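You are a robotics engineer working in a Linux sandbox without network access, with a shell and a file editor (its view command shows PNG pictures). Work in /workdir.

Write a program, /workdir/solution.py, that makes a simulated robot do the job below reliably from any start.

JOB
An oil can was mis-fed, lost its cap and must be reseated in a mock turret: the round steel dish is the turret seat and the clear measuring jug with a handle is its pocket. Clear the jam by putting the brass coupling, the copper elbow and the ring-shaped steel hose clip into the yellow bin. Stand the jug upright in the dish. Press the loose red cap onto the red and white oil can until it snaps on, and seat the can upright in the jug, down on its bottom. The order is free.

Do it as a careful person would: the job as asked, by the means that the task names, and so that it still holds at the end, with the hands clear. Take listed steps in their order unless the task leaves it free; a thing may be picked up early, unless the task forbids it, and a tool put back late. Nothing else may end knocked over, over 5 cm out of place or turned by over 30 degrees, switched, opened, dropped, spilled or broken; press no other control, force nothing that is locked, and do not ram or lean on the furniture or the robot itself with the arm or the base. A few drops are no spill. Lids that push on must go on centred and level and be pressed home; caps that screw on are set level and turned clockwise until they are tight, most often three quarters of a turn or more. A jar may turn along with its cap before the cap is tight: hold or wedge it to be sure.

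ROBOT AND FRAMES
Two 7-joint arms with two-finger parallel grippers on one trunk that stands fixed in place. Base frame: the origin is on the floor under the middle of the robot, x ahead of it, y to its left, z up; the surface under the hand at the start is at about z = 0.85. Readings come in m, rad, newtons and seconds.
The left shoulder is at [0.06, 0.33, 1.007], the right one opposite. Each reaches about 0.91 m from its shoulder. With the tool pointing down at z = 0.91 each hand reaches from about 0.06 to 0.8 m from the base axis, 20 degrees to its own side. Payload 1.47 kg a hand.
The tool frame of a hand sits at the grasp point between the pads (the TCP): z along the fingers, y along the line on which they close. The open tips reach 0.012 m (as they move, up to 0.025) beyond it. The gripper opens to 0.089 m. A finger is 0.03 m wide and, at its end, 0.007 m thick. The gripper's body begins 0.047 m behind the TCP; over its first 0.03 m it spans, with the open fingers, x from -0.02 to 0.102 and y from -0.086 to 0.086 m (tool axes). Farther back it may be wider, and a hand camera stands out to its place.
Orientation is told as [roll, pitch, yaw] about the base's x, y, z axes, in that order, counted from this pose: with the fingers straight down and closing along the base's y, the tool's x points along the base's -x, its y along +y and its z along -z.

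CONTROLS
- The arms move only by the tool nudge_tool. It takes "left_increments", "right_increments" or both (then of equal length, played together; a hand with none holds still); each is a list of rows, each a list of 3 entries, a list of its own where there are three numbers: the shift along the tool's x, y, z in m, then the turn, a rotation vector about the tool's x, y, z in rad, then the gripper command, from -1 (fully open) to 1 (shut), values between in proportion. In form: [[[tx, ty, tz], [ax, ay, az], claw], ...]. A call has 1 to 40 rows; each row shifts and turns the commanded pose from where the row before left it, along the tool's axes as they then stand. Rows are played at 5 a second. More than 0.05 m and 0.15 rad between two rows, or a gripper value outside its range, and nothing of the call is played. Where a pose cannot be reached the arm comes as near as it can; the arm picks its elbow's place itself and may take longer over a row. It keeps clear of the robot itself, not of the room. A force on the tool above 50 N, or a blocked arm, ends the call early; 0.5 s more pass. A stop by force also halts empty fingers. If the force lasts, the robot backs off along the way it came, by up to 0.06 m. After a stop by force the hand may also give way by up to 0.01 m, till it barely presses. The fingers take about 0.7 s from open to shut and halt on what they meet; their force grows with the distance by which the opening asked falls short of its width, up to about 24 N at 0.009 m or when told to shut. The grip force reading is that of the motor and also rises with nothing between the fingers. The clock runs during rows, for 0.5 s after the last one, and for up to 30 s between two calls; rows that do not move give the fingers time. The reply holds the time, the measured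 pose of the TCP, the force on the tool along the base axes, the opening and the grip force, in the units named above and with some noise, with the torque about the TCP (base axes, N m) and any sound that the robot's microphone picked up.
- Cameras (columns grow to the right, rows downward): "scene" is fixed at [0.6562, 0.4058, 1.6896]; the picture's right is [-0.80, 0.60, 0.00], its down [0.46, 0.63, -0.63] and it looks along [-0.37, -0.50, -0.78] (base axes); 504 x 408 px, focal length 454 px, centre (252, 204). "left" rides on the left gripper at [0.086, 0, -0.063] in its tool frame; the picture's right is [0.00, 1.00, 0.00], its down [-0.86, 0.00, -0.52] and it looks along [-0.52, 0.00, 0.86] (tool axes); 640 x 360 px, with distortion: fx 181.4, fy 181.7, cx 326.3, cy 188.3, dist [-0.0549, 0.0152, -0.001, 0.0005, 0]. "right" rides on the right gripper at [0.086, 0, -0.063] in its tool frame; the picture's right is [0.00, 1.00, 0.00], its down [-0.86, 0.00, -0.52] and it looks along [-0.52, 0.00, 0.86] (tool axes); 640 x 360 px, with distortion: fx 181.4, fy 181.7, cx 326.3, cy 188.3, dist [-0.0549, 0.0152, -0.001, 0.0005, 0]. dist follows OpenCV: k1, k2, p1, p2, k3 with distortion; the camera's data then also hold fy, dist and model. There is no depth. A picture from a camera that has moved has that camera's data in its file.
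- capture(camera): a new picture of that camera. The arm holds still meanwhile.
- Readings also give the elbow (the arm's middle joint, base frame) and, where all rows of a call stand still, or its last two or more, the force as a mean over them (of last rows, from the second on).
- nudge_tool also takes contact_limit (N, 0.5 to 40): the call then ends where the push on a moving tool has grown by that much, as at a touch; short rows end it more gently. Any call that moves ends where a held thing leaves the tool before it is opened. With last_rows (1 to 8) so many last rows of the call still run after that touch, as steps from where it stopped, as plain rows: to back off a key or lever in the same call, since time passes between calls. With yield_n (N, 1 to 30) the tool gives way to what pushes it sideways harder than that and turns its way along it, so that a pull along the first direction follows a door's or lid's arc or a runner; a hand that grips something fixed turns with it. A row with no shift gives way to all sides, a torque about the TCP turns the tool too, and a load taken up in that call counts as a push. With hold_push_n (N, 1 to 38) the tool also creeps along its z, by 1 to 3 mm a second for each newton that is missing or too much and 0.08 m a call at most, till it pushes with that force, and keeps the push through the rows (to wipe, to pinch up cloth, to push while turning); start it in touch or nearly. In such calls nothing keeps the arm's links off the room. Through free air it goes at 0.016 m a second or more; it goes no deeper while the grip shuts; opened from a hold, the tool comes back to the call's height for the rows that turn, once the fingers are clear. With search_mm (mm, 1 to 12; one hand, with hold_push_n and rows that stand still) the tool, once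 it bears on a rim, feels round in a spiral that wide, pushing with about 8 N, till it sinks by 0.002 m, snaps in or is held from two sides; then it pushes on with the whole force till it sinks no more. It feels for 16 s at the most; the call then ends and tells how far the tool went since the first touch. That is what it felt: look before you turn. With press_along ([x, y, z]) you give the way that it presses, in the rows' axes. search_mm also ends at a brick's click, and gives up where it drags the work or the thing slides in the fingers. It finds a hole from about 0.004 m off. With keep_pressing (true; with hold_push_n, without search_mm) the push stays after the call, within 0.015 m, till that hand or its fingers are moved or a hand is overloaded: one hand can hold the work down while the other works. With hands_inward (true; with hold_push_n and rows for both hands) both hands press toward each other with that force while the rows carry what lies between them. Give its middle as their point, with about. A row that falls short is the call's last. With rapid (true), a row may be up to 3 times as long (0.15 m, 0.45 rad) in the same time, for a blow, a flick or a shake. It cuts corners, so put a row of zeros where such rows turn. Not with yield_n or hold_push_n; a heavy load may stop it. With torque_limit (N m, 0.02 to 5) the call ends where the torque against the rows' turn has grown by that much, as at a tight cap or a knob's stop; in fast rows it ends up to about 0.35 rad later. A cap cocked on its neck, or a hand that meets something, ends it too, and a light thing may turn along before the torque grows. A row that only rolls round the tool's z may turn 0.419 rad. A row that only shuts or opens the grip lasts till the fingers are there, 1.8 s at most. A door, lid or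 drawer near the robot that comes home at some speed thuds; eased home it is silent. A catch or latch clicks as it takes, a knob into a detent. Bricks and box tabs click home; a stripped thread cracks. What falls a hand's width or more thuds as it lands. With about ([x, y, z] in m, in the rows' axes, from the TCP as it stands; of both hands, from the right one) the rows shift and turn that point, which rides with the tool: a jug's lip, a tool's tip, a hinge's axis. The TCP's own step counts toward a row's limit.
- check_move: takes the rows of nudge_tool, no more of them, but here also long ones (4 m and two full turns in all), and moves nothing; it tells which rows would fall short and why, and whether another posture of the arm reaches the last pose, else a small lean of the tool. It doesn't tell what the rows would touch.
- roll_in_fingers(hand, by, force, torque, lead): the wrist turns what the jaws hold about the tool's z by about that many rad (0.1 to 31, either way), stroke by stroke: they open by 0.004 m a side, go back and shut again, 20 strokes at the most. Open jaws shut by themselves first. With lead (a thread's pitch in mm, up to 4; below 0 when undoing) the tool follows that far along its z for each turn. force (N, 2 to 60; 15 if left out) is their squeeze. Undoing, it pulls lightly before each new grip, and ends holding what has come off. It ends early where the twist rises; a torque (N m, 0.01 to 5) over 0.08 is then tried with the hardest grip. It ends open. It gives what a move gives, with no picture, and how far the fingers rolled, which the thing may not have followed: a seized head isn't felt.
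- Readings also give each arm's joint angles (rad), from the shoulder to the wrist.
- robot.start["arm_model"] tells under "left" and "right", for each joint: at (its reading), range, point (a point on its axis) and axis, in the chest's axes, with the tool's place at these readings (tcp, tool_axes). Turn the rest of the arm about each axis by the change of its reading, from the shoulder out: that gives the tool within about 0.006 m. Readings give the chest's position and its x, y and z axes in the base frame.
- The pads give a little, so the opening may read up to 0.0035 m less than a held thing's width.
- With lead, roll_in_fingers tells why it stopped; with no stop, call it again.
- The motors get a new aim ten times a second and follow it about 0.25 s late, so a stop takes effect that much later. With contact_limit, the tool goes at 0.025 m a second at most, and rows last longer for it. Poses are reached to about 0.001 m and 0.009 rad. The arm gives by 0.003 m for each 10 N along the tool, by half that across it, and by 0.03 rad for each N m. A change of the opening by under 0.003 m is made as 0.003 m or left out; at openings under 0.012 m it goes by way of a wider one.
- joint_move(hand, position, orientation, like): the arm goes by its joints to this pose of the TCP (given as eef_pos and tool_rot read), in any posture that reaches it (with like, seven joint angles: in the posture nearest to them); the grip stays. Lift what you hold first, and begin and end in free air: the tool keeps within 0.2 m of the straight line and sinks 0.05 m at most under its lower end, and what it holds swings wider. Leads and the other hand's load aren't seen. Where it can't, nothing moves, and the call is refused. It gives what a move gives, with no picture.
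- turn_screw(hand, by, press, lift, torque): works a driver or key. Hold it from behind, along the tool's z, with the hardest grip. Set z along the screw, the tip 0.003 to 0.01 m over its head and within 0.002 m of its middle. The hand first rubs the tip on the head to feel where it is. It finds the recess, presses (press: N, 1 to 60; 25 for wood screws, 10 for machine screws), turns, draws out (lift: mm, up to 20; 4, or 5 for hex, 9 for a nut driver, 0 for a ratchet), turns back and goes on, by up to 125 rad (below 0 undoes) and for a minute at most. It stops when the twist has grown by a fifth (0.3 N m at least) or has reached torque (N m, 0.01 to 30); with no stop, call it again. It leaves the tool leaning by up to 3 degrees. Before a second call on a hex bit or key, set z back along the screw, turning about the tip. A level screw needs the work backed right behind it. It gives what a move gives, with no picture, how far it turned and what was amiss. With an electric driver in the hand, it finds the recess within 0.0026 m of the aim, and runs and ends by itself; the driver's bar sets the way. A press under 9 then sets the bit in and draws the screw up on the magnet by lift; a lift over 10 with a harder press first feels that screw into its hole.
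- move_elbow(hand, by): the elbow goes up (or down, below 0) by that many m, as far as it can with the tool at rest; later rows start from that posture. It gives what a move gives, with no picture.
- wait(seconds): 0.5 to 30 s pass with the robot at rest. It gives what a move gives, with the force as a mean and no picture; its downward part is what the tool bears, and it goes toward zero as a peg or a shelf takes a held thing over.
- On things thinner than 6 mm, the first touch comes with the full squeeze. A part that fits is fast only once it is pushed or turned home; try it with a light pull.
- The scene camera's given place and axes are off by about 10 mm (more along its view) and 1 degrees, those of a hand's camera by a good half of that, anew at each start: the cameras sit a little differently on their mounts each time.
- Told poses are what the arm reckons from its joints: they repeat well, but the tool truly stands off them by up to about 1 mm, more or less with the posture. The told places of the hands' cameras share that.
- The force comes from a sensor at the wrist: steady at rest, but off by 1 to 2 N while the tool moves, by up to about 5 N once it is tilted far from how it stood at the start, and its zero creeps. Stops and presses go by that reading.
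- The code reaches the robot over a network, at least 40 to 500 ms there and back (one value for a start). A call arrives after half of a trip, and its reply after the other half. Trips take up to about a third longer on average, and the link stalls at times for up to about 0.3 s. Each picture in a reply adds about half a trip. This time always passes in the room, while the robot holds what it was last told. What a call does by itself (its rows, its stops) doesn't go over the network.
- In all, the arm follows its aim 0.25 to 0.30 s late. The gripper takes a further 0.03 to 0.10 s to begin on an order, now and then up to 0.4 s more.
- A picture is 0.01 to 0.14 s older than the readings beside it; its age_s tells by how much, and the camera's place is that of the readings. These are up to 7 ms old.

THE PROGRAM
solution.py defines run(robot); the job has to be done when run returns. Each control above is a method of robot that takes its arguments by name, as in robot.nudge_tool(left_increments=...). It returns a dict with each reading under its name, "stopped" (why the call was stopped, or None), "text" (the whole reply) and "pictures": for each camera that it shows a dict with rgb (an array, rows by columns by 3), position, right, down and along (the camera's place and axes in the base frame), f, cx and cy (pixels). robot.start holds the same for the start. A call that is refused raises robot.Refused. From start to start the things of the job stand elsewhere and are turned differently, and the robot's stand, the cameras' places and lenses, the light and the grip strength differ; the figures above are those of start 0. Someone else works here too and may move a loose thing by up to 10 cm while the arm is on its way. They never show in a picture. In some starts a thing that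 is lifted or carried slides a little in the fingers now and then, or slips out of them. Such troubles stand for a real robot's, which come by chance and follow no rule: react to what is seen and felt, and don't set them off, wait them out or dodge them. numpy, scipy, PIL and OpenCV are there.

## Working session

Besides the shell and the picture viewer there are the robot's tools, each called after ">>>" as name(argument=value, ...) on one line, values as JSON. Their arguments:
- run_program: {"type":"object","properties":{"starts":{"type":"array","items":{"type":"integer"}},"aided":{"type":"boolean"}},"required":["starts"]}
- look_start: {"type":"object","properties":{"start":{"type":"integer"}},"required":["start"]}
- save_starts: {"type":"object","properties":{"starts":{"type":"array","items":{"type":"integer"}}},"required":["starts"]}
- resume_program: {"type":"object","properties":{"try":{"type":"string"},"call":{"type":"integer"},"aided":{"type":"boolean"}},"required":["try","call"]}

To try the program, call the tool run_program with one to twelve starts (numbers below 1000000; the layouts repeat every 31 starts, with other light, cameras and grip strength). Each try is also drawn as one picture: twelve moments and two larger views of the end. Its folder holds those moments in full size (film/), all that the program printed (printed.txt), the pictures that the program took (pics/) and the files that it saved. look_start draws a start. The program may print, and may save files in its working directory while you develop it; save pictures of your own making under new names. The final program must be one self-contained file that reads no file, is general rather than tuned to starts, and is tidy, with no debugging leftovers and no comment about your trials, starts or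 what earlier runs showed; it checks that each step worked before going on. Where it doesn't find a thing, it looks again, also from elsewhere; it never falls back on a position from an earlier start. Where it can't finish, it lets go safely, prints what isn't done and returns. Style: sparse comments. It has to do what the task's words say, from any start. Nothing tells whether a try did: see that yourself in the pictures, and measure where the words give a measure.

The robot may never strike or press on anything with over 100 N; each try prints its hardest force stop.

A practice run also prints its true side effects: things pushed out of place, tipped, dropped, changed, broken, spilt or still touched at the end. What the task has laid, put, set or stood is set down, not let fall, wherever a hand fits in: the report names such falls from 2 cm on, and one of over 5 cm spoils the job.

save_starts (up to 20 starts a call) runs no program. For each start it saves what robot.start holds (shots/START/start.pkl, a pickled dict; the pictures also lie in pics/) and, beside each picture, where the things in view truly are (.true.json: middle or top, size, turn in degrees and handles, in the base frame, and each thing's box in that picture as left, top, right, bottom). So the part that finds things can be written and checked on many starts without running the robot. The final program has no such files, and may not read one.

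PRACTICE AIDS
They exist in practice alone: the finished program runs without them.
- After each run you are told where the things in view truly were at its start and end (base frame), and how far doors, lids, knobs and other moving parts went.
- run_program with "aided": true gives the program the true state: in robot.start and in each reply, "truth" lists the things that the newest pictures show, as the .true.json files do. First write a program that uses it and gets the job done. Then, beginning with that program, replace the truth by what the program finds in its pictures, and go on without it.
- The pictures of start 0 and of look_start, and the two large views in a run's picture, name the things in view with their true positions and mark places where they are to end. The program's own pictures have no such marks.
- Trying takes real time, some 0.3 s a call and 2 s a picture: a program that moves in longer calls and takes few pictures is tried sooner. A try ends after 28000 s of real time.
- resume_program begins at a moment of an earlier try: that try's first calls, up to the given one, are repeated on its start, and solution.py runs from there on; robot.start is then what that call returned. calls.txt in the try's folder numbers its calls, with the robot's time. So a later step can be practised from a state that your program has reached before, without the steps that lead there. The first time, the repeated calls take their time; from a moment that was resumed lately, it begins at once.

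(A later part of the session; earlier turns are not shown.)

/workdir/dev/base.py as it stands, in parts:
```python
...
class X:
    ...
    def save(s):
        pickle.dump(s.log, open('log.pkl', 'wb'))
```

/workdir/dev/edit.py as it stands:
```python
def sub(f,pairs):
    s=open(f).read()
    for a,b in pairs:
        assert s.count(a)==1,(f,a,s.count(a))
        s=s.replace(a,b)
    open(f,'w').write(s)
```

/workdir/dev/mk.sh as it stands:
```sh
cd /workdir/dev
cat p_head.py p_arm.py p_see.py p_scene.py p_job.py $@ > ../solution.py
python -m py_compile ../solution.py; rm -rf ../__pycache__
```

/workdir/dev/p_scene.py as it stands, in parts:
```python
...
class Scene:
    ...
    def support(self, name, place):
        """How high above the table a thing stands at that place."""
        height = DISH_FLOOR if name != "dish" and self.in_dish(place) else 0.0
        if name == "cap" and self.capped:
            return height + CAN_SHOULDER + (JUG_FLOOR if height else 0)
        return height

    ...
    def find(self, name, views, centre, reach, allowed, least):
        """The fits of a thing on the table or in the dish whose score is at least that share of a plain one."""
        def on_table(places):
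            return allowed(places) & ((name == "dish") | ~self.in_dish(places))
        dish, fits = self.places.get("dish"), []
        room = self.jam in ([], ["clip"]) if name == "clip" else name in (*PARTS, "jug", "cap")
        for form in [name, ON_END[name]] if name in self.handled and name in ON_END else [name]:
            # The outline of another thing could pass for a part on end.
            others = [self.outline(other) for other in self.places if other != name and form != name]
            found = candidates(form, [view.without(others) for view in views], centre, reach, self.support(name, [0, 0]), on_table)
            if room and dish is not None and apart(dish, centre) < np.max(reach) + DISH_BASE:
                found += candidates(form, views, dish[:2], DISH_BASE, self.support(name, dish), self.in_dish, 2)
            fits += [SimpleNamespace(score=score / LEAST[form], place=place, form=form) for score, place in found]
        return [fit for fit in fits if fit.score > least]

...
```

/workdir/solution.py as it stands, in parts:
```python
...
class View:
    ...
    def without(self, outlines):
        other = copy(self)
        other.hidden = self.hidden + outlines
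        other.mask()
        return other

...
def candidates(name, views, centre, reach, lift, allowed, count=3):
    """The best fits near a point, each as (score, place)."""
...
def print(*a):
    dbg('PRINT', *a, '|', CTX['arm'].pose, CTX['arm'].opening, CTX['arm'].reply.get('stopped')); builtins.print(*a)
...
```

>>> run_program(starts=[35,37,41,52,58,56], aided=true)

```text
start 35: the program ran to its end; ended at 356 s after 169 calls; force stops 0; side effects: none; picture: runs/022_start35/film.png
truly, at the start (base frame, m): fluxed brass coupling middle [0.381, -0.285, 0.878], turned -19.0 degrees; parts bin middle [0.419, -0.49, 0.912], turned 90.0 degrees; copper elbow middle [0.4, -0.23, 0.876], turned -19.0 degrees; hose clip middle [0.574, -0.257, 0.856], turned -168.0 degrees; measuring jug middle [0.456, 0.108, 0.922], turned -63.0 degrees; steel parts dish middle [0.391, -0.257, 0.871], turned -19.0 degrees; penetrating oil can middle [0.54, -0.178, 0.931], turned 99.0 degrees; copper pipe offcut middle [0.401, -0.465, 0.862], turned 3.0 degrees; lid middle [0.41, -0.1, 0.873], turned 0.0 degrees; copper pipe offcut middle [0.389, -0.497, 0.862], turned 0.0 degrees; copper pipe offcut middle [0.401, -0.517, 0.862], turned -3.0 degrees; washing-up liquid middle [0.72, -0.06, 0.962], turned -90.0 degrees
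truly, at the end (base frame, m): fluxed brass coupling middle [0.477, -0.466, 0.877], turned 91.0 degrees; parts bin middle [0.426, -0.488, 0.912], turned 90.0 degrees; copper elbow middle [0.452, -0.521, 0.866], turned 10.0 degrees; measuring jug middle [0.396, -0.271, 0.936], turned -62.0 degrees; steel parts dish middle [0.391, -0.257, 0.871], turned -19.0 degrees; penetrating oil can middle [0.39, -0.257, 0.949], turned 99.0 degrees; lid middle [0.39, -0.257, 1.021], turned -3.0 degrees; copper pipe offcut middle [0.396, -0.495, 0.862], turned 0.0 degrees; copper pipe offcut middle [0.407, -0.512, 0.862], turned -2.0 degrees; kitchen scale tare button middle [0.434, 0.325, 0.869], slid to -0.0 (shut 0.0, open 0.002)
truly, parts that move: kitchen scale tare button slides from 0 (shut) to 2 (open) mm: -0 at the start, -0 to -0 on the way, -0 at the end
clear clip: the fingers did not get all the way down
clear clip: the fingers did not get all the way down
clear coupling: the fingers did not get all the way down
clear coupling: the fingers did not get all the way down
Done.

start 37: the program ran to its end; ended at 399 s after 182 calls; force stops 0; side effects: none; picture: runs/022_start37/film.png
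truly, at the start (base frame, m): fluxed brass coupling middle [0.364, -0.291, 0.878], turned 140.0 degrees; parts bin middle [0.376, -0.555, 0.912], turned -175.0 degrees; copper elbow middle [0.327, -0.335, 0.876], turned 140.0 degrees; hose clip middle [0.525, -0.412, 0.856], turned -94.0 degrees; measuring jug middle [0.406, 0.16, 0.922], turned -115.0 degrees; steel parts dish middle [0.345, -0.314, 0.871], turned 140.0 degrees; penetrating oil can middle [0.545, -0.162, 0.931], turned -141.0 degrees; lid middle [0.36, -0.05, 0.873], turned 0.0 degrees; washing-up liquid middle [0.67, -0.01, 0.962], turned -90.0 degrees
truly, at the end (base frame, m): fluxed brass coupling middle [0.412, -0.55, 0.88], turned -83.0 degrees; parts bin middle [0.376, -0.555, 0.912], turned -175.0 degrees; copper elbow middle [0.341, -0.518, 0.866], turned -87.0 degrees; hose clip middle [0.395, -0.504, 0.873], turned 5.0 degrees; measuring jug middle [0.341, -0.33, 0.936], turned -115.0 degrees; steel parts dish middle [0.345, -0.314, 0.871], turned 140.0 degrees; penetrating oil can middle [0.346, -0.318, 0.949], turned -141.0 degrees; lid middle [0.346, -0.318, 1.021], turned 0.0 degrees; copper pipe offcut middle [0.353, -0.579, 0.862], turned 98.0 degrees; copper pipe offcut middle [0.392, -0.571, 0.862], turned 93.0 degrees; copper pipe offcut middle [0.376, -0.585, 0.862], turned 93.0 degrees; kitchen scale tare button middle [0.384, 0.375, 0.869], slid to -0.0 (shut 0.0, open 0.002); kitchen scale middle [0.47, 0.43, 0.859], turned -90.0 degrees
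truly, parts that move: kitchen scale tare button slides from 0 (shut) to 2 (open) mm: -0 at the start, -0 to -0 on the way, -0 at the end
clear coupling: it met something on the way down
Done.

start 41: the program ran to its end; ended at 360 s after 178 calls; force stops 0; side effects: none; picture: runs/022_start41/film.png
truly, at the start (base frame, m): fluxed brass coupling middle [0.319, -0.341, 0.878], turned -151.0 degrees; parts bin middle [0.306, -0.606, 0.912], turned 94.0 degrees; copper elbow middle [0.348, -0.391, 0.876], turned -151.0 degrees; hose clip middle [0.531, -0.472, 0.856], turned 2.0 degrees; measuring jug middle [0.44, 0.161, 0.922], turned -79.0 degrees; steel parts dish middle [0.334, -0.367, 0.871], turned -151.0 degrees; penetrating oil can middle [0.396, -0.042, 0.931], turned 11.0 degrees; lid middle [0.31, -0.05, 0.873], turned 0.0 degrees; washing-up liquid middle [0.62, -0.01, 0.962], turned -90.0 degrees
truly, at the end (base frame, m): fluxed brass coupling middle [0.305, -0.651, 0.867], turned 7.0 degrees; parts bin middle [0.306, -0.606, 0.912], turned 94.0 degrees; copper elbow middle [0.359, -0.638, 0.866], turned -170.0 degrees; hose clip middle [0.355, -0.568, 0.873], turned 94.0 degrees; measuring jug middle [0.336, -0.383, 0.936], turned -80.0 degrees; steel parts dish middle [0.334, -0.367, 0.871], turned -151.0 degrees; penetrating oil can middle [0.332, -0.374, 0.949], turned 11.0 degrees; lid middle [0.332, -0.374, 1.021], turned 0.0 degrees; kitchen scale tare button middle [0.334, 0.375, 0.869], slid to -0.0 (shut 0.0, open 0.002); kitchen scale middle [0.42, 0.43, 0.859], turned -90.0 degrees; copper pipe offcut middle [0.27, -0.606, 0.862], turned 14.0 degrees; copper pipe offcut middle [0.277, -0.623, 0.862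], turned 15.0 degrees
truly, parts that move: kitchen scale tare button slides from 0 (shut) to 2 (open) mm: -0 at the start, -0 to -0 on the way, -0 at the end
clear clip: the clip has moved
Done.

start 52: the program ran to its end; ended at 340 s after 171 calls; force stops 0; side effects: none; picture: runs/022_start52/film.png
truly, at the start (base frame, m): fluxed brass coupling middle [0.39, -0.238, 0.878], turned 0.0 degrees; parts bin middle [0.372, -0.463, 0.912], turned -173.0 degrees; copper elbow middle [0.39, -0.18, 0.876], turned 0.0 degrees; hose clip middle [0.546, -0.27, 0.856], turned 129.0 degrees; measuring jug middle [0.436, 0.148, 0.922], turned 165.0 degrees; steel parts dish middle [0.39, -0.208, 0.871], turned 0.0 degrees; penetrating oil can middle [0.498, -0.021, 0.931], turned 19.0 degrees; lid middle [0.36, -0.05, 0.873], turned 0.0 degrees; washing-up liquid middle [0.67, -0.01, 0.962], turned -90.0 degrees; kitchen scale tare button middle [0.384, 0.375, 0.869], slid to -0.0 (shut 0.0, open 0.002); funnel middle [0.69, 0.19, 0.912], turned 30.0 degrees
truly, at the end (base frame, m): fluxed brass coupling middle [0.345, -0.414, 0.879], turned -175.0 degrees; parts bin middle [0.372, -0.463, 0.912], turned -174.0 degrees; copper elbow middle [0.337, -0.44, 0.866], turned -65.0 degrees; hose clip middle [0.4, -0.41, 0.873], turned -174.0 degrees; measuring jug middle [0.376, -0.206, 0.936], turned 164.0 degrees; steel parts dish middle [0.39, -0.208, 0.871], turned 0.0 degrees; penetrating oil can middle [0.393, -0.214, 0.949], turned 20.0 degrees; lid middle [0.393, -0.214, 1.021], turned 1.0 degrees; kitchen scale tare button middle [0.384, 0.375, 0.869], slid to -0.0 (shut 0.0, open 0.002); kitchen scale middle [0.47, 0.43,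 0.859], turned -90.0 degrees; copper pipe offcut middle [0.401, -0.478, 0.862], turned 93.0 degrees; copper pipe offcut middle [0.35, -0.488, 0.862], turned 101.0 degrees; washing-up liquid middle [0.67, -0.01, 0.962], turned -90.0 degrees; copper pipe offcut middle [0.382, -0.492, 0.862], turned 97.0 degrees
truly, parts that move: kitchen scale tare button slides from 0 (shut) to 2 (open) mm: -0 at the start, -0 to -0 on the way, -0 at the end
clear coupling: the fingers did not get all the way down
clear coupling: the fingers did not get all the way down
Done.

start 58: the program ran to its end; ended at 393 s after 196 calls; force stops 0; side effects: none; picture: runs/022_start58/film.png
truly, at the start (base frame, m): fluxed brass coupling middle [0.409, -0.268, 0.878], turned 81.0 degrees; parts bin middle [0.37, -0.49, 0.912], turned 90.0 degrees; copper elbow middle [0.351, -0.259, 0.876], turned 81.0 degrees; hose clip middle [0.544, -0.407, 0.856], turned -98.0 degrees; measuring jug middle [0.383, 0.164, 0.922], turned -173.0 degrees; steel parts dish middle [0.379, -0.263, 0.871], turned 81.0 degrees; penetrating oil can middle [0.529, 0.014, 0.931], turned 170.0 degrees; lid middle [0.36, -0.1, 0.873], turned 0.0 degrees; washing-up liquid middle [0.67, -0.06, 0.962], turned -90.0 degrees; kitchen scale tare button middle [0.384, 0.325, 0.869], slid to -0.0 (shut 0.0, open 0.002); copper pipe offcut middle [0.352, -0.465, 0.862], turned 3.0 degrees; funnel middle [0.69, 0.14, 0.912], turned 30.0 degrees; copper pipe offcut middle [0.34, -0.497, 0.862], turned 0.0 degrees
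truly, at the end (base frame, m): fluxed brass coupling middle [0.453, -0.536, 0.867], turned -15.0 degrees; parts bin middle [0.37, -0.49, 0.912], turned 90.0 degrees; copper elbow middle [0.407, -0.519, 0.866], turned 2.0 degrees; hose clip middle [0.42, -0.454, 0.873], turned 94.0 degrees; measuring jug middle [0.362, -0.266, 0.936], turned -172.0 degrees; steel parts dish middle [0.379, -0.263, 0.871], turned 81.0 degrees; penetrating oil can middle [0.382, -0.263, 0.949], turned 170.0 degrees; lid middle [0.382, -0.263, 1.021], turned 0.0 degrees; copper pipe offcut middle [0.352, -0.465, 0.862], turned 3.0 degrees; copper pipe offcut middle [0.34, -0.497, 0.862], turned 0.0 degrees; copper pipe offcut middle [0.348, -0.517, 0.862], turned -3.0 degrees; kitchen scale tare button middle [0.384, 0.325, 0.869], slid to -0.0 (shut 0.0, open 0.002); kitchen scale middle [0.47, 0.38, 0.859], turned -90.0 degrees
truly, parts that move: kitchen scale tare button slides from 0 (shut) to 2 (open) mm: -0 at the start, -0 to -0 on the way, -0 at the end
clear clip: the grip missed
Done.

start 56: the program ran to its end; ended at 384 s after 173 calls; force stops 0; side effects: none; picture: runs/022_start56/film.png
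truly, at the start (base frame, m): fluxed brass coupling middle [0.413, -0.308, 0.878], turned -93.0 degrees; parts bin middle [0.381, -0.585, 0.912], turned 8.0 degrees; copper elbow middle [0.471, -0.312, 0.876], turned -93.0 degrees; hose clip middle [0.591, -0.441, 0.856], turned 38.0 degrees; measuring jug middle [0.479, 0.08, 0.922], turned -52.0 degrees; steel parts dish middle [0.443, -0.31, 0.871], turned -93.0 degrees; penetrating oil can middle [0.606, -0.18, 0.931], turned 40.0 degrees; lid middle [0.36, -0.05, 0.873], turned 0.0 degrees
truly, at the end (base frame, m): fluxed brass coupling middle [0.422, -0.602, 0.867], turned -153.0 degrees; parts bin middle [0.381, -0.585, 0.912], turned 8.0 degrees; copper elbow middle [0.412, -0.637, 0.867], turned -55.0 degrees; hose clip middle [0.349, -0.645, 0.86], turned -170.0 degrees; measuring jug middle [0.453, -0.323, 0.936], turned -56.0 degrees; steel parts dish middle [0.443, -0.31, 0.871], turned -93.0 degrees; penetrating oil can middle [0.442, -0.315, 0.949], turned 40.0 degrees; lid middle [0.442, -0.315, 1.021], turned -1.0 degrees; kitchen scale tare button middle [0.384, 0.375, 0.869], slid to -0.0 (shut 0.0, open 0.002); washing-up liquid middle [0.67, -0.01, 0.962], turned -90.0 degrees; kitchen scale middle [0.47, 0.43, 0.859], turned -90.0 degrees; lab beaker middle [0.748, -0.22, 0.897], turned 0.0 degrees
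truly, parts that move: kitchen scale tare button slides from 0 (shut) to 2 (open) mm: -0 at the start, -0 to -0 on the way, -0 at the end
Done.
```

```bash
cd /workdir/dev; sh mk.sh; cp ../solution.py solution_v4.py; for f in job see scene arm; do cp p_$f.py p_${f}_v4.py; done; awk 'length>130{print FILENAME": "FNR": "length}' ../solution.py; wc -l ../solution.py; python -m pyflakes ../solution.py 2>&1 | head; grep -n -i -E 'truth|open\(|pickle|debug|dbg|trial|start [0-9]' ../solution.py; ls -d /workdir/runs/*start26* /workdir/runs/*start57* /workdir/shots/26 2>&1; for d in /workdir/runs/*start26* /workdir/runs/*start57*; do ls $d; cat $d/printed.txt; done 2>&1 | head -30
```

```text
../solution.py: 648: 131
1226 ../solution.py
python3.13: No module named pyflakes
ls: cannot access '/workdir/runs/*start26*': No such file or directory
ls: cannot access '/workdir/runs/*start57*': No such file or directory
ls: cannot access '/workdir/shots/26': No such file or directory
ls: cannot access '/workdir/runs/*start26*': No such file or directory
cat: '/workdir/runs/*start26*/printed.txt': No such file or directory
ls: cannot access '/workdir/runs/*start57*': No such file or directory
cat: '/workdir/runs/*start57*/printed.txt': No such file or directory
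```

```bash
cd /workdir/dev; sed -n 640,655p ../solution.py; python - <<'E'
from edit import sub
sub('p_scene.py',[('''            found = candidates(form, [view.without(others) for view in views], centre, reach, self.support(name, [0, 0]), on_table)
''','''            masked = [view.without(others) for view in views]
            found = candidates(form, masked, centre, reach, self.support(name, [0, 0]), on_table)
''')])
E
sh mk.sh; awk 'length>130{print FILENAME": "FNR": "length}' ../solution.py; python - <<'E'
import ast,re
src=open('/workdir/solution.py').read(); t=ast.parse(src)
names=set()
for n in ast.walk(t):
    if isinstance(n,(ast.FunctionDef,ast.ClassDef)): names.add(n.name)
    if isinstance(n,ast.Assign):
        for x in n.targets:
            for y in ast.walk(x):
                if isinstance(y,ast.Name) and y.id.isupper(): names.add(y.id)
    if isinstance(n,(ast.Import,ast.ImportFrom)):
        for a in n.names: names.add(a.asname or a.name)
print([n for n in names if len(re.findall(r'\b'+n+r'\b',src))<2])
E
cp ../solution.py solution_v4.py; cp p_scene.py p_scene_v4.py
```

```text
        """The fits of a thing on the table or in the dish whose score is at least that share of a plain one."""
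        def on_table(places):
            return allowed(places) & ((name == "dish") | ~self.in_dish(places))
        dish, fits = self.places.get("dish"), []
        room = self.jam in ([], ["clip"]) if name == "clip" else name in (*PARTS, "jug", "cap")
        for form in [name, ON_END[name]] if name in self.handled and name in ON_END else [name]:
            # The outline of another thing could pass for a part on end.
            others = [self.outline(other) for other in self.places if other != name and form != name]
            found = candidates(form, [view.without(others) for view in views], centre, reach, self.support(name, [0, 0]), on_table)
            if room and dish is not None and apart(dish, centre) < np.max(reach) + DISH_BASE:
                found += candidates(form, views, dish[:2], DISH_BASE, self.support(name, dish), self.in_dish, 2)
            fits += [SimpleNamespace(score=score / LEAST[form], place=place, form=form) for score, place in found]
        return [fit for fit in fits if fit.score > least]

    def settle(self, name, fit):
        self.places[name], self.forms[name] = fit.place, fit.form
['__missing__']
```

>>> run_program(starts=[26])

```text
start 26: the simulator could not run this start; take another
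```

>>> run_program(starts=[1012,1013,1014,1015,1016,1017,1019,1020,1021,1022,1023,1024])

```text
start 1012: the program ran to its end; ended at 286 s after 139 calls; force stops 0; side effects: none; picture: runs/024_start1012/film.png
truly, at the start (base frame, m): fluxed brass coupling middle [0.352, -0.177, 0.878], turned -91.0 degrees; parts bin middle [0.322, -0.397, 0.912], turned 7.0 degrees; copper elbow middle [0.41, -0.179, 0.876], turned -91.0 degrees; hose clip middle [0.45, -0.353, 0.856], turned 166.0 degrees; measuring jug middle [0.478, 0.152, 0.922], turned -103.0 degrees; steel parts dish middle [0.382, -0.178, 0.871], turned -91.0 degrees; penetrating oil can middle [0.595, -0.119, 0.931], turned -34.0 degrees; lid middle [0.36, -0.05, 0.873], turned 0.0 degrees; copper pipe offcut middle [0.311, -0.368, 0.862], turned -83.0 degrees; copper pipe offcut middle [0.293, -0.382, 0.862], turned -86.0 degrees; copper pipe offcut middle [0.344, -0.376, 0.862], turned -80.0 degrees
truly, at the end (base frame, m): fluxed brass coupling middle [0.351, -0.424, 0.867], turned -168.0 degrees; parts bin middle [0.322, -0.397, 0.912], turned 7.0 degrees; copper elbow middle [0.296, -0.448, 0.866], turned 100.0 degrees; hose clip middle [0.356, -0.465, 0.86], turned -82.0 degrees; measuring jug middle [0.371, -0.19, 0.936], turned -134.0 degrees; steel parts dish middle [0.382, -0.178, 0.871], turned -91.0 degrees; penetrating oil can middle [0.38, -0.176, 0.949], turned -34.0 degrees; lid middle [0.38, -0.176, 1.021], turned -15.0 degrees; copper pipe offcut middle [0.345, -0.376, 0.862], turned -80.0 degrees; copper pipe offcut middle [0.311, -0.363, 0.862], turned -84.0 degrees; copper pipe offcut middle [0.292, -0.377, 0.862], turned -85.0 degrees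; washing-up liquid middle [0.67, -0.01, 0.962], turned -90.0 degrees; kitchen scale tare button middle [0.384, 0.375, 0.869], slid to -0.0 (shut 0.0, open 0.002); kitchen scale middle [0.47, 0.43, 0.859], turned -90.0 degrees
truly, parts that move: kitchen scale tare button slides from 0 (shut) to 2 (open) mm: -0 at the start, -0 to -0 on the way, -0 at the end
Done.

start 1013: the program ran to its end; ended at 273 s after 135 calls; force stops 0; side effects: none; picture: runs/024_start1013/film.png
truly, at the start (base frame, m): fluxed brass coupling middle [0.39, -0.238, 0.878], turned 0.0 degrees; parts bin middle [0.372, -0.463, 0.912], turned -173.0 degrees; copper elbow middle [0.39, -0.18, 0.876], turned 0.0 degrees; hose clip middle [0.546, -0.27, 0.856], turned 129.0 degrees; measuring jug middle [0.436, 0.148, 0.922], turned 165.0 degrees; steel parts dish middle [0.39, -0.208, 0.871], turned 0.0 degrees; penetrating oil can middle [0.498, -0.021, 0.931], turned 19.0 degrees; lid middle [0.36, -0.05, 0.873], turned 0.0 degrees; washing-up liquid middle [0.67, -0.01, 0.962], turned -90.0 degrees; kitchen scale tare button middle [0.384, 0.375, 0.869], slid to -0.0 (shut 0.0, open 0.002)
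truly, at the end (base frame, m): fluxed brass coupling middle [0.407, -0.437, 0.873], turned -7.0 degrees; parts bin middle [0.372, -0.463, 0.912], turned -173.0 degrees; copper elbow middle [0.339, -0.434, 0.866], turned -67.0 degrees; hose clip middle [0.396, -0.41, 0.861], turned 102.0 degrees; measuring jug middle [0.376, -0.205, 0.936], turned 164.0 degrees; steel parts dish middle [0.39, -0.208, 0.871], turned 0.0 degrees; penetrating oil can middle [0.388, -0.21, 0.949], turned 19.0 degrees; lid middle [0.388, -0.21, 1.021], turned 1.0 degrees; kitchen scale tare button middle [0.384, 0.375, 0.869], slid to -0.0 (shut 0.0, open 0.002); kitchen scale middle [0.47, 0.43, 0.859], turned -90.0 degrees; copper pipe offcut middle [0.35, -0.484, 0.862], turned 101.0 degrees; copper pipe offcut middle [0.402, -0.482, 0.862], turned 93.0 degrees; washing-up liquid middle [0.67, -0.01, 0.962], turned -90.0 degrees; copper pipe offcut middle [0.383, -0.492, 0.862], turned 96.0 degrees
truly, parts that move: kitchen scale tare button slides from 0 (shut) to 2 (open) mm: -0 at the start, -0 to -0 on the way, -0 at the end
clear coupling: the coupling has moved
Done.

start 1014: the program ran to its end; ended at 334 s after 134 calls; force stops 0; side effects: none; picture: runs/024_start1014/film.png
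truly, at the start (base frame, m): fluxed brass coupling middle [0.391, -0.239, 0.878], turned 54.0 degrees; parts bin middle [0.42, -0.511, 0.912], turned 90.0 degrees; copper elbow middle [0.344, -0.205, 0.876], turned 54.0 degrees; hose clip middle [0.556, -0.261, 0.856], turned 29.0 degrees; measuring jug middle [0.433, 0.073, 0.922], turned 179.0 degrees; steel parts dish middle [0.367, -0.221, 0.871], turned 54.0 degrees; penetrating oil can middle [0.567, -0.377, 0.931], turned 15.0 degrees; lid middle [0.36, -0.05, 0.873], turned 0.0 degrees; washing-up liquid middle [0.67, -0.01, 0.962], turned -90.0 degrees
truly, at the end (base frame, m): fluxed brass coupling middle [0.466, -0.536, 0.878], turned -90.0 degrees; parts bin middle [0.42, -0.511, 0.912], turned 90.0 degrees; copper elbow middle [0.465, -0.485, 0.866], turned 166.0 degrees; hose clip middle [0.468, -0.539, 0.86], turned -17.0 degrees; measuring jug middle [0.351, -0.22, 0.936], turned 179.0 degrees; steel parts dish middle [0.367, -0.221, 0.871], turned 54.0 degrees; penetrating oil can middle [0.365, -0.222, 0.949], turned 15.0 degrees; lid middle [0.365, -0.222, 1.021], turned 1.0 degrees; kitchen scale tare button middle [0.384, 0.375, 0.869], slid to -0.0 (shut 0.0, open 0.002); kitchen scale middle [0.47, 0.43, 0.859], turned -90.0 degrees; copper pipe offcut middle [0.402, -0.486, 0.862], turned 3.0 degrees
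truly, parts that move: kitchen scale tare button slides from 0 (shut) to 2 (open) mm: -0 at the start, -0 to -0 on the way, -0 at the end
Done.

start 1015: the program ran to its end; ended at 264 s after 132 calls; force stops 0; side effects: none; picture: runs/024_start1015/film.png
truly, at the start (base frame, m): fluxed brass coupling middle [0.326, -0.174, 0.878], turned -165.0 degrees; parts bin middle [0.369, -0.44, 0.912], turned 90.0 degrees; copper elbow middle [0.341, -0.23, 0.876], turned -165.0 degrees; hose clip middle [0.473, -0.251, 0.856], turned -52.0 degrees; measuring jug middle [0.388, 0.21, 0.922], turned -38.0 degrees; steel parts dish middle [0.334, -0.203, 0.871], turned -165.0 degrees; penetrating oil can middle [0.564, -0.064, 0.931], turned 174.0 degrees; lid middle [0.36, -0.05, 0.873], turned 0.0 degrees; copper pipe offcut middle [0.351, -0.415, 0.862], turned 3.0 degrees; copper pipe offcut middle [0.339, -0.447, 0.862], turned 0.0 degrees; copper pipe offcut middle [0.351, -0.467, 0.862], turned -3.0 degrees; washing-up liquid middle [0.67, -0.01, 0.962], turned -90.0 degrees
truly, at the end (base frame, m): fluxed brass coupling middle [0.418, -0.413, 0.875], turned -90.0 degrees; parts bin middle [0.369, -0.44, 0.912], turned 90.0 degrees; copper elbow middle [0.417, -0.47, 0.866], turned -176.0 degrees; hose clip middle [0.419, -0.406, 0.86], turned 1.0 degrees; measuring jug middle [0.341, -0.213, 0.936], turned -40.0 degrees; steel parts dish middle [0.334, -0.203, 0.871], turned -165.0 degrees; penetrating oil can middle [0.33, -0.205, 0.949], turned 174.0 degrees; lid middle [0.33, -0.205, 1.021], turned 9.0 degrees; kitchen scale tare button middle [0.384, 0.375, 0.869], slid to -0.0 (shut 0.0, open 0.002); copper pipe offcut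 middle [0.333, -0.447, 0.862], turned -1.0 degrees; kitchen scale middle [0.47, 0.43, 0.859], turned -90.0 degrees; copper pipe offcut middle [0.345, -0.468, 0.862], turned -2.0 degrees
truly, parts that move: kitchen scale tare button slides from 0 (shut) to 2 (open) mm: -0 at the start, -0 to -0 on the way, -0 at the end
Done.

start 1016: the program ran to its end; ended at 278 s after 136 calls; force stops 0; side effects: none; picture: runs/024_start1016/film.png
truly, at the start (base frame, m): fluxed brass coupling middle [0.34, -0.277, 0.878], turned 0.0 degrees; parts bin middle [0.37, -0.437, 0.912], turned 90.0 degrees; copper elbow middle [0.34, -0.219, 0.876], turned 0.0 degrees; hose clip middle [0.498, -0.272, 0.856], turned 3.0 degrees; measuring jug middle [0.314, 0.06, 0.922], turned 39.0 degrees; steel parts dish middle [0.34, -0.247, 0.871], turned 0.0 degrees; penetrating oil can middle [0.601, -0.243, 0.931], turned -83.0 degrees; lid middle [0.31, -0.1, 0.873], turned 0.0 degrees; washing-up liquid middle [0.62, -0.06, 0.962], turned -90.0 degrees; copper pipe offcut middle [0.352, -0.412, 0.862], turned 3.0 degrees; copper pipe offcut middle [0.34, -0.444, 0.862], turned 0.0 degrees; copper pipe offcut middle [0.352, -0.464, 0.862], turned -3.0 degrees
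truly, at the end (base frame, m): fluxed brass coupling middle [0.399, -0.4, 0.873], turned -4.0 degrees; parts bin middle [0.37, -0.437, 0.912], turned 90.0 degrees; copper elbow middle [0.41, -0.469, 0.866], turned 3.0 degrees; hose clip middle [0.419, -0.397, 0.86], turned 113.0 degrees; measuring jug middle [0.353, -0.239, 0.936], turned 39.0 degrees; steel parts dish middle [0.34, -0.247, 0.871], turned 0.0 degrees; penetrating oil can middle [0.341, -0.248, 0.949], turned -83.0 degrees; lid middle [0.341, -0.248, 1.021], turned 1.0 degrees; copper pipe offcut middle [0.351, -0.425, 0.862], turned -8.0 degrees; copper pipe offcut middle [0.34, -0.444, 0.862], turned 0.0 degrees; copper pipe offcut middle [0.351, -0.464, 0.862], turned -3.0 degrees; kitchen scale tare button middle [0.334, 0.325, 0.869], slid to -0.0 (shut 0.0, open 0.002); kitchen scale middle [0.42, 0.38, 0.859], turned -90.0 degrees
truly, parts that move: kitchen scale tare button slides from 0 (shut) to 2 (open) mm: -0 at the start, -0 to -0 on the way, -0 at the end
Done.

start 1017: the program ran to its end; ended at 319 s after 133 calls; force stops 0; side effects: none; picture: runs/024_start1017/film.png
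truly, at the start (base frame, m): fluxed brass coupling middle [0.413, -0.308, 0.878], turned -93.0 degrees; parts bin middle [0.381, -0.585, 0.912], turned 8.0 degrees; copper elbow middle [0.471, -0.312, 0.876], turned -93.0 degrees; hose clip middle [0.591, -0.441, 0.856], turned 38.0 degrees; measuring jug middle [0.479, 0.08, 0.922], turned -52.0 degrees; steel parts dish middle [0.443, -0.31, 0.871], turned -93.0 degrees; penetrating oil can middle [0.606, -0.18, 0.931], turned 40.0 degrees; lid middle [0.36, -0.05, 0.873], turned 0.0 degrees; washing-up liquid middle [0.67, -0.01, 0.962], turned -90.0 degrees
truly, at the end (base frame, m): fluxed brass coupling middle [0.409, -0.596, 0.867], turned 13.0 degrees; parts bin middle [0.381, -0.585, 0.912], turned 8.0 degrees; copper elbow middle [0.35, -0.637, 0.866], turned 103.0 degrees; hose clip middle [0.42, -0.632, 0.86], turned 79.0 degrees; measuring jug middle [0.449, -0.322, 0.936], turned -51.0 degrees; steel parts dish middle [0.443, -0.31, 0.871], turned -93.0 degrees; penetrating oil can middle [0.44, -0.312, 0.949], turned 40.0 degrees; lid middle [0.44, -0.312, 1.021], turned 0.0 degrees; kitchen scale tare button middle [0.384, 0.375, 0.869], slid to -0.0 (shut 0.0, open 0.002); copper pipe offcut middle [0.368, -0.551, 0.862], turned -84.0 degrees; copper pipe offcut middle [0.402, -0.556, 0.862], turned -79.0 degrees; kitchen scale middle [0.47, 0.43, 0.859], turned -90.0 degrees; copper pipe offcut middle [0.351, -0.566, 0.862], turned -85.0 degrees; washing-up liquid middle [0.67, -0.01, 0.962], turned -90.0 degrees
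truly, parts that move: kitchen scale tare button slides from 0 (shut) to 2 (open) mm: -0 at the start, -0 to -0 on the way, -0 at the end
Done.

start 1019: the program ran to its end; ended at 342 s after 137 calls; force stops 0; side effects: none; picture: runs/024_start1019/film.png
truly, at the start (base frame, m): fluxed brass coupling middle [0.409, -0.268, 0.878], turned 81.0 degrees; parts bin middle [0.37, -0.49, 0.912], turned 90.0 degrees; copper elbow middle [0.351, -0.259, 0.876], turned 81.0 degrees; hose clip middle [0.544, -0.407, 0.856], turned -98.0 degrees; measuring jug middle [0.383, 0.164, 0.922], turned -173.0 degrees; steel parts dish middle [0.379, -0.263, 0.871], turned 81.0 degrees; penetrating oil can middle [0.529, 0.014, 0.931], turned 170.0 degrees; lid middle [0.36, -0.1, 0.873], turned 0.0 degrees; copper pipe offcut middle [0.352, -0.465, 0.862], turned 3.0 degrees
truly, at the end (base frame, m): fluxed brass coupling middle [0.412, -0.469, 0.874], turned -86.0 degrees; parts bin middle [0.37, -0.49, 0.912], turned 90.0 degrees; copper elbow middle [0.395, -0.524, 0.867], turned 13.0 degrees; hose clip middle [0.416, -0.456, 0.86], turned 98.0 degrees; measuring jug middle [0.362, -0.266, 0.936], turned -171.0 degrees; steel parts dish middle [0.379, -0.263, 0.871], turned 81.0 degrees; penetrating oil can middle [0.38, -0.265, 0.949], turned 170.0 degrees; lid middle [0.38, -0.265, 1.021], turned 0.0 degrees; copper pipe offcut middle [0.349, -0.465, 0.862], turned 3.0 degrees; copper pipe offcut middle [0.34, -0.497, 0.862], turned 0.0 degrees; copper pipe offcut middle [0.351, -0.517, 0.862], turned -1.0 degrees; kitchen scale tare button middle [0.384, 0.325, 0.869], slid to -0.0 (shut 0.0, open 0.002); kitchen scale middle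 [0.47, 0.38, 0.859], turned -90.0 degrees
truly, parts that move: kitchen scale tare button slides from 0 (shut) to 2 (open) mm: -0 at the start, -0 to -0 on the way, -0 at the end
Done.

start 1020: the program ran to its end; ended at 268 s after 133 calls; force stops 0; side effects: none; picture: runs/024_start1020/film.png
truly, at the start (base frame, m): fluxed brass coupling middle [0.34, -0.273, 0.878], turned 0.0 degrees; parts bin middle [0.297, -0.491, 0.912], turned 167.0 degrees; copper elbow middle [0.34, -0.215, 0.876], turned 0.0 degrees; hose clip middle [0.527, -0.358, 0.856], turned 87.0 degrees; measuring jug middle [0.357, 0.101, 0.922], turned 150.0 degrees; steel parts dish middle [0.34, -0.243, 0.871], turned 0.0 degrees; penetrating oil can middle [0.449, -0.107, 0.931], turned -59.0 degrees; lid middle [0.31, -0.1, 0.873], turned 0.0 degrees; washing-up liquid middle [0.62, -0.06, 0.962], turned -90.0 degrees; copper pipe offcut middle [0.269, -0.503, 0.862], turned 80.0 degrees; copper pipe offcut middle [0.319, -0.515, 0.862], turned 74.0 degrees; copper pipe offcut middle [0.297, -0.522, 0.862], turned 77.0 degrees
truly, at the end (base frame, m): fluxed brass coupling middle [0.289, -0.434, 0.868], turned -164.0 degrees; parts bin middle [0.297, -0.491, 0.912], turned 167.0 degrees; copper elbow middle [0.342, -0.447, 0.877], turned 91.0 degrees; hose clip middle [0.34, -0.448, 0.86], turned 64.0 degrees; measuring jug middle [0.328, -0.235, 0.936], turned 150.0 degrees; steel parts dish middle [0.34, -0.243, 0.871], turned 0.0 degrees; penetrating oil can middle [0.341, -0.24, 0.949], turned -59.0 degrees; lid middle [0.341, -0.24, 1.021], turned 1.0 degrees; copper pipe offcut middle [0.269, -0.503, 0.862], turned 80.0 degrees; copper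 pipe offcut middle [0.32, -0.515, 0.862], turned 74.0 degrees; copper pipe offcut middle [0.297, -0.522, 0.862], turned 77.0 degrees; kitchen scale tare button middle [0.334, 0.325, 0.869], slid to -0.0 (shut 0.0, open 0.002); kitchen scale middle [0.42, 0.38, 0.859], turned -90.0 degrees; washing-up liquid middle [0.62, -0.06, 0.962], turned -90.0 degrees
truly, parts that move: kitchen scale tare button slides from 0 (shut) to 2 (open) mm: -0 at the start, -0 to -0 on the way, -0 at the end
Done.

start 1021: the program ran to its end; ended at 277 s after 135 calls; force stops 0; side effects: none; picture: runs/024_start1021/film.png
truly, at the start (base frame, m): fluxed brass coupling middle [0.446, -0.211, 0.878], turned -3.0 degrees; parts bin middle [0.396, -0.454, 0.912], turned 95.0 degrees; copper elbow middle [0.45, -0.153, 0.876], turned -3.0 degrees; hose clip middle [0.618, -0.302, 0.856], turned 99.0 degrees; measuring jug middle [0.426, 0.19, 0.922], turned -46.0 degrees; steel parts dish middle [0.448, -0.181, 0.871], turned -3.0 degrees; penetrating oil can middle [0.576, -0.04, 0.931], turned -53.0 degrees; lid middle [0.36, -0.05, 0.873], turned 0.0 degrees; washing-up liquid middle [0.67, -0.01, 0.962], turned -90.0 degrees; kitchen scale tare button middle [0.384, 0.375, 0.869], slid to -0.0 (shut 0.0, open 0.002); funnel middle [0.69, 0.19, 0.912], turned 30.0 degrees
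truly, at the end (base frame, m): fluxed brass coupling middle [0.417, -0.417, 0.873], turned 122.0 degrees; parts bin middle [0.396, -0.454, 0.912], turned 95.0 degrees; copper elbow middle [0.446, -0.48, 0.866], turned 21.0 degrees; hose clip middle [0.443, -0.424, 0.861], turned -177.0 degrees; measuring jug middle [0.458, -0.192, 0.936], turned -47.0 degrees; steel parts dish middle [0.448, -0.181, 0.871], turned -3.0 degrees; penetrating oil can middle [0.448, -0.181, 0.949], turned -68.0 degrees; lid middle [0.448, -0.181, 1.021], turned 164.0 degrees; washing-up liquid middle [0.67, -0.01, 0.962], turned -90.0 degrees; kitchen scale tare button middle [0.384, 0.375, 0.869], slid to -0.0 (shut 0.0, open 0.002); lab beaker middle [0.794, -0.15, 0.897], turned 0.0 degrees; kitchen scale middle [0.47, 0.43, 0.859], turned -90.0 degrees; copper pipe offcut middle [0.375, -0.483, 0.862], turned 0.0 degrees
truly, parts that move: kitchen scale tare button slides from 0 (shut) to 2 (open) mm: -0 at the start, -0 to -0 on the way, -0 at the end
Done.

start 1022: the program ran to its end; ended at 290 s after 138 calls; force stops 0; side effects: none; picture: runs/024_start1022/film.png
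truly, at the start (base frame, m): fluxed brass coupling middle [0.364, -0.23, 0.878], turned -168.0 degrees; parts bin middle [0.372, -0.44, 0.912], turned 90.0 degrees; copper elbow middle [0.376, -0.286, 0.876], turned -168.0 degrees; hose clip middle [0.518, -0.16, 0.856], turned 96.0 degrees; measuring jug middle [0.393, 0.109, 0.922], turned 146.0 degrees; steel parts dish middle [0.37, -0.259, 0.871], turned -168.0 degrees; penetrating oil can middle [0.577, -0.04, 0.931], turned -26.0 degrees; lid middle [0.36, -0.05, 0.873], turned 0.0 degrees; washing-up liquid middle [0.67, -0.01, 0.962], turned -90.0 degrees
truly, at the end (base frame, m): fluxed brass coupling middle [0.42, -0.419, 0.878], turned -90.0 degrees; parts bin middle [0.372, -0.44, 0.912], turned 90.0 degrees; copper elbow middle [0.4, -0.476, 0.866], turned 1.0 degrees; hose clip middle [0.419, -0.413, 0.86], turned 177.0 degrees; measuring jug middle [0.356, -0.251, 0.936], turned 148.0 degrees; steel parts dish middle [0.37, -0.259, 0.871], turned -168.0 degrees; penetrating oil can middle [0.369, -0.259, 0.949], turned -40.0 degrees; lid middle [0.369, -0.259, 1.021], turned -179.0 degrees; copper pipe offcut middle [0.354, -0.415, 0.862], turned 3.0 degrees; copper pipe offcut middle [0.342, -0.447, 0.862], turned 0.0 degrees; copper pipe offcut middle [0.353, -0.465, 0.862], turned 1.0 degrees; kitchen scale tare button middle [0.384, 0.375, 0.869], slid to -0.0 (shut 0.0, open 0.002); lab beaker middle [0.7, -0.15, 0.897], turned 0.0 degrees; kitchen scale middle [0.47, 0.43, 0.859], turned -90.0 degrees; washing-up liquid middle [0.67, -0.01, 0.962], turned -90.0 degrees
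truly, parts that move: kitchen scale tare button slides from 0 (shut) to 2 (open) mm: -0 at the start, -0 to -0 on the way, -0 at the end
Done.

start 1023: the program ran to its end; ended at 285 s after 133 calls; force stops 0; side effects: none; picture: runs/024_start1023/film.png
truly, at the start (base frame, m): fluxed brass coupling middle [0.335, -0.354, 0.878], turned -1.0 degrees; parts bin middle [0.42, -0.51, 0.912], turned 90.0 degrees; copper elbow middle [0.335, -0.296, 0.876], turned -1.0 degrees; hose clip middle [0.514, -0.246, 0.856], turned -6.0 degrees; measuring jug middle [0.463, 0.091, 0.922], turned -24.0 degrees; steel parts dish middle [0.335, -0.324, 0.871], turned -1.0 degrees; penetrating oil can middle [0.566, -0.147, 0.931], turned 155.0 degrees; lid middle [0.36, -0.05, 0.873], turned 0.0 degrees; washing-up liquid middle [0.67, -0.01, 0.962], turned -90.0 degrees
truly, at the end (base frame, m): fluxed brass coupling middle [0.448, -0.463, 0.873], turned 173.0 degrees; parts bin middle [0.42, -0.51, 0.912], turned 90.0 degrees; copper elbow middle [0.468, -0.544, 0.867], turned 15.0 degrees; hose clip middle [0.466, -0.48, 0.861], turned -33.0 degrees; measuring jug middle [0.348, -0.33, 0.936], turned -25.0 degrees; steel parts dish middle [0.335, -0.324, 0.871], turned 0.0 degrees; penetrating oil can middle [0.336, -0.326, 0.949], turned 156.0 degrees; lid middle [0.336, -0.326, 1.021], turned 1.0 degrees; copper pipe offcut middle [0.403, -0.5, 0.862], turned 2.0 degrees; copper pipe offcut middle [0.39, -0.517, 0.862], turned 0.0 degrees; kitchen scale tare button middle [0.384, 0.375, 0.869], slid to -0.0 (shut 0.0, open 0.002); kitchen scale middle [0.47, 0.43, 0.859], turned -90.0 degrees
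truly, parts that move: kitchen scale tare button slides from 0 (shut) to 2 (open) mm: -0 at the start, -0 to -0 on the way, -0 at the end
Done.

start 1024: the program ran to its end; ended at 333 s after 134 calls; force stops 0; side effects: none; picture: runs/024_start1024/film.png
truly, at the start (base frame, m): fluxed brass coupling middle [0.327, -0.151, 0.878], turned 0.0 degrees; parts bin middle [0.302, -0.349, 0.912], turned -175.0 degrees; copper elbow middle [0.327, -0.093, 0.876], turned 0.0 degrees; hose clip middle [0.551, -0.244, 0.856], turned -145.0 degrees; measuring jug middle [0.32, 0.159, 0.922], turned 10.0 degrees; steel parts dish middle [0.327, -0.121, 0.871], turned 0.0 degrees; penetrating oil can middle [0.483, 0.129, 0.931], turned -79.0 degrees; lid middle [0.31, 0.0, 0.873], turned 0.0 degrees
truly, at the end (base frame, m): fluxed brass coupling middle [0.279, -0.304, 0.868], turned 156.0 degrees; parts bin middle [0.302, -0.349, 0.912], turned -175.0 degrees; copper elbow middle [0.339, -0.299, 0.876], turned -84.0 degrees; hose clip middle [0.333, -0.296, 0.86], turned -87.0 degrees; measuring jug middle [0.341, -0.12, 0.936], turned 10.0 degrees; steel parts dish middle [0.327, -0.121, 0.871], turned 0.0 degrees; penetrating oil can middle [0.326, -0.122, 0.949], turned -79.0 degrees; lid middle [0.326, -0.122, 1.021], turned 15.0 degrees; copper pipe offcut middle [0.279, -0.369, 0.862], turned 98.0 degrees; copper pipe offcut middle [0.331, -0.367, 0.862], turned 91.0 degrees; copper pipe offcut middle [0.312, -0.378, 0.862], turned 95.0 degrees; kitchen scale tare button middle [0.334, 0.425, 0.869], slid to -0.0 (shut 0.0, open 0.002); washing-up liquid middle [0.62, 0.04, 0.962], turned -90.0 degrees; kitchen scale middle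 [0.42, 0.48, 0.859], turned -90.0 degrees
truly, parts that move: kitchen scale tare button slides from 0 (shut) to 2 (open) mm: -0 at the start, -0 to -0 on the way, -0 at the end
Done.
```

```bash
cd /workdir/runs; ls 024_start1012 024_start1012/film; cat > /workdir/dev/chk.py <<'E'
import numpy as np
# start: bin(x,y,yaw), coupling, elbow, clip, jug(x,y,z,yaw), dish, can, lid  (copied from the run report)
R={
1012:((.322,-.397,7),(.351,-.424,.867),(.296,-.448,.866),(.356,-.465,.86),(.371,-.19,.936,-134),(.382,-.178),(.38,-.176,.949),(.38,-.176,1.021)),
1013:((.372,-.463,-173),(.407,-.437,.873),(.339,-.434,.866),(.396,-.41,.861),(.376,-.205,.936,164),(.39,-.208),(.388,-.21,.949),(.388,-.21,1.021)),
1014:((.42,-.511,90),(.466,-.536,.878),(.465,-.485,.866),(.468,-.539,.86),(.351,-.22,.936,179),(.367,-.221),(.365,-.222,.949),(.365,-.222,1.021)),
1015:((.369,-.44,90),(.418,-.413,.875),(.417,-.47,.866),(.419,-.406,.86),(.341,-.213,.936,-40),(.334,-.203),(.33,-.205,.949),(.33,-.205,1.021)),
1016:((.37,-.437,90),(.399,-.4,.873),(.41,-.469,.866),(.419,-.397,.86),(.353,-.239,.936,39),(.34,-.247),(.341,-.248,.949),(.341,-.248,1.021)),
1017:((.381,-.585,8),(.409,-.596,.867),(.35,-.637,.866),(.42,-.632,.86),(.449,-.322,.936,-51),(.443,-.31),(.44,-.312,.949),(.44,-.312,1.021)),
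1019:((.37,-.49,90),(.412,-.469,.874),(.395,-.524,.867),(.416,-.456,.86),(.362,-.266,.936,-171),(.379,-.263),(.38,-.265,.949),(.38,-.265,1.021)),
1020:((.297,-.491,167),(.289,-.434,.868),(.342,-.447,.877),(.34,-.448,.86),(.328,-.235,.936,150),(.34,-.243),(.341,-.24,.949),(.341,-.24,1.021)),
1021:((.396,-.454,95),(.417,-.417,.873),(.446,-.48,.866),(.443,-.424,.861),(.458,-.192,.936,-47),(.448,-.181),(.448,-.181,.949),(.448,-.181,1.021)),
1022:((.372,-.44,90),(.42,-.419,.878),(.4,-.476,.866),(.419,-.413,.86),(.356,-.251,.936,148),(.37,-.259),(.369,-.259,.949),(.369,-.259,1.021)),
1023:((.42,-.51,90),(.448,-.463,.873),(.468,-.544,.867),(.466,-.48,.861),(.348,-.33,.936,-25),(.335,-.324),(.336,-.326,.949),(.336,-.326,1.021)),
1024:((.302,-.349,-175),(.279,-.304,.868),(.339,-.299,.876),(.333,-.296,.86),(.341,-.12,.936,10),(.327,-.121),(.326,-.122,.949),(.326,-.122,1.021)),
}
u=lambda a:np.array([np.cos(np.radians(a)),np.sin(np.radians(a))])
for s,(b,*P,j,d,c,l) in R.items():
    m=[min(.1165-abs((np.array(p[:2])-b[:2])@u(b[2]-90)),.074-abs((np.array(p[:2])-b[:2])@u(b[2]))) for p in P]
    jc=np.array(j[:2])-.0143*u(j[3])
    print(s,'mm inside bin wall',[int(1000*x) for x in m],'jug off dish %.1f'%(1000*np.linalg.norm(jc-d)),'can off jug %.1f'%(1000*np.linalg.norm(jc-c[:2])),'jug up %.0f can up %.0f cap over can %.0f'%(1000*(j[2]-.922),1000*(c[2]-.931),1000*(l[2]-c[2])))
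E
python /workdir/dev/chk.py; python - <<'E'
from PIL import Image
import glob
fs=sorted(glob.glob('/workdir/runs/024_start*/film'))
ims=[Image.open(sorted(glob.glob(f+'/*.png'))[-1] if False else [p for p in sorted(glob.glob(f+'/*')) ][11]).convert('RGB') for f in fs]
print(sorted(glob.glob(fs[0]+'/*')))
W,H=ims[0].size; M=Image.new('RGB',(4*W,3*H))
for i,im in enumerate(ims): M.paste(im.resize((W,H)),(i%4*W,i//4*H))
M.save('/workdir/dev/m1.png'); print(M.size)
E
```

```text
024_start1012:
calls.txt
film
film.png
pics
printed.txt
solution.py

024_start1012/film:
00_0s.png
01_19s.png
02_40s.png
03_71s.png
04_90s.png
05_109s.png
06_123s.png
07_154s.png
08_186s.png
09_223s.png
10_249s.png
11_286s.png
1012 mm inside bin wall [48, 41, 44] jug off dish 2.0 can off jug 3.8 jug up 14 can up 18 cap over can 72
1013 mm inside bin wall [36, 44, 43] jug off dish 1.0 can off jug 2.0 jug up 14 can up 18 cap over can 72
1014 mm inside bin wall [48, 47, 45] jug off dish 1.9 can off jug 1.8 jug up 14 can up 18 cap over can 72
1015 mm inside bin wall [46, 44, 40] jug off dish 4.0 can off jug 1.2 jug up 14 can up 18 cap over can 72
1016 mm inside bin wall [37, 42, 34] jug off dish 2.1 can off jug 0.9 jug up 14 can up 18 cap over can 72
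1017 mm inside bin wall [47, 36, 41] jug off dish 3.1 can off jug 1.1 jug up 14 can up 18 cap over can 72
1019 mm inside bin wall [52, 39, 40] jug off dish 3.0 can off jug 4.1 jug up 14 can up 18 cap over can 72
1020 mm inside bin wall [53, 40, 41] jug off dish 0.9 can off jug 2.2 jug up 14 can up 18 cap over can 72
1021 mm inside bin wall [38, 43, 48] jug off dish 0.6 can off jug 0.6 jug up 14 can up 18 cap over can 72
1022 mm inside bin wall [52, 38, 46] jug off dish 1.9 can off jug 1.0 jug up 14 can up 18 cap over can 72
1023 mm inside bin wall [27, 39, 43] jug off dish 0.1 can off jug 2.3 jug up 14 can up 18 cap over can 72
1024 mm inside bin wall [55, 32, 38] jug off dish 1.5 can off jug 1.0 jug up 14 can up 18 cap over can 72
['/workdir/runs/024_start1012/film/00_0s.png', '/workdir/runs/024_start1012/film/01_19s.png', '/workdir/runs/024_start1012/film/02_40s.png', '/workdir/runs/024_start1012/film/03_71s.png', '/workdir/runs/024_start1012/film/04_90s.png', '/workdir/runs/024_start1012/film/05_109s.png', '/workdir/runs/024_start1012/film/06_123s.png', '/workdir/runs/024_start1012/film/07_154s.png', '/workdir/runs/024_start1012/film/08_186s.png', '/workdir/runs/024_start1012/film/09_223s.png', '/workdir/runs/024_start1012/film/10_249s.png', '/workdir/runs/024_start1012/film/11_286s.png']
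(2560, 1200)
```

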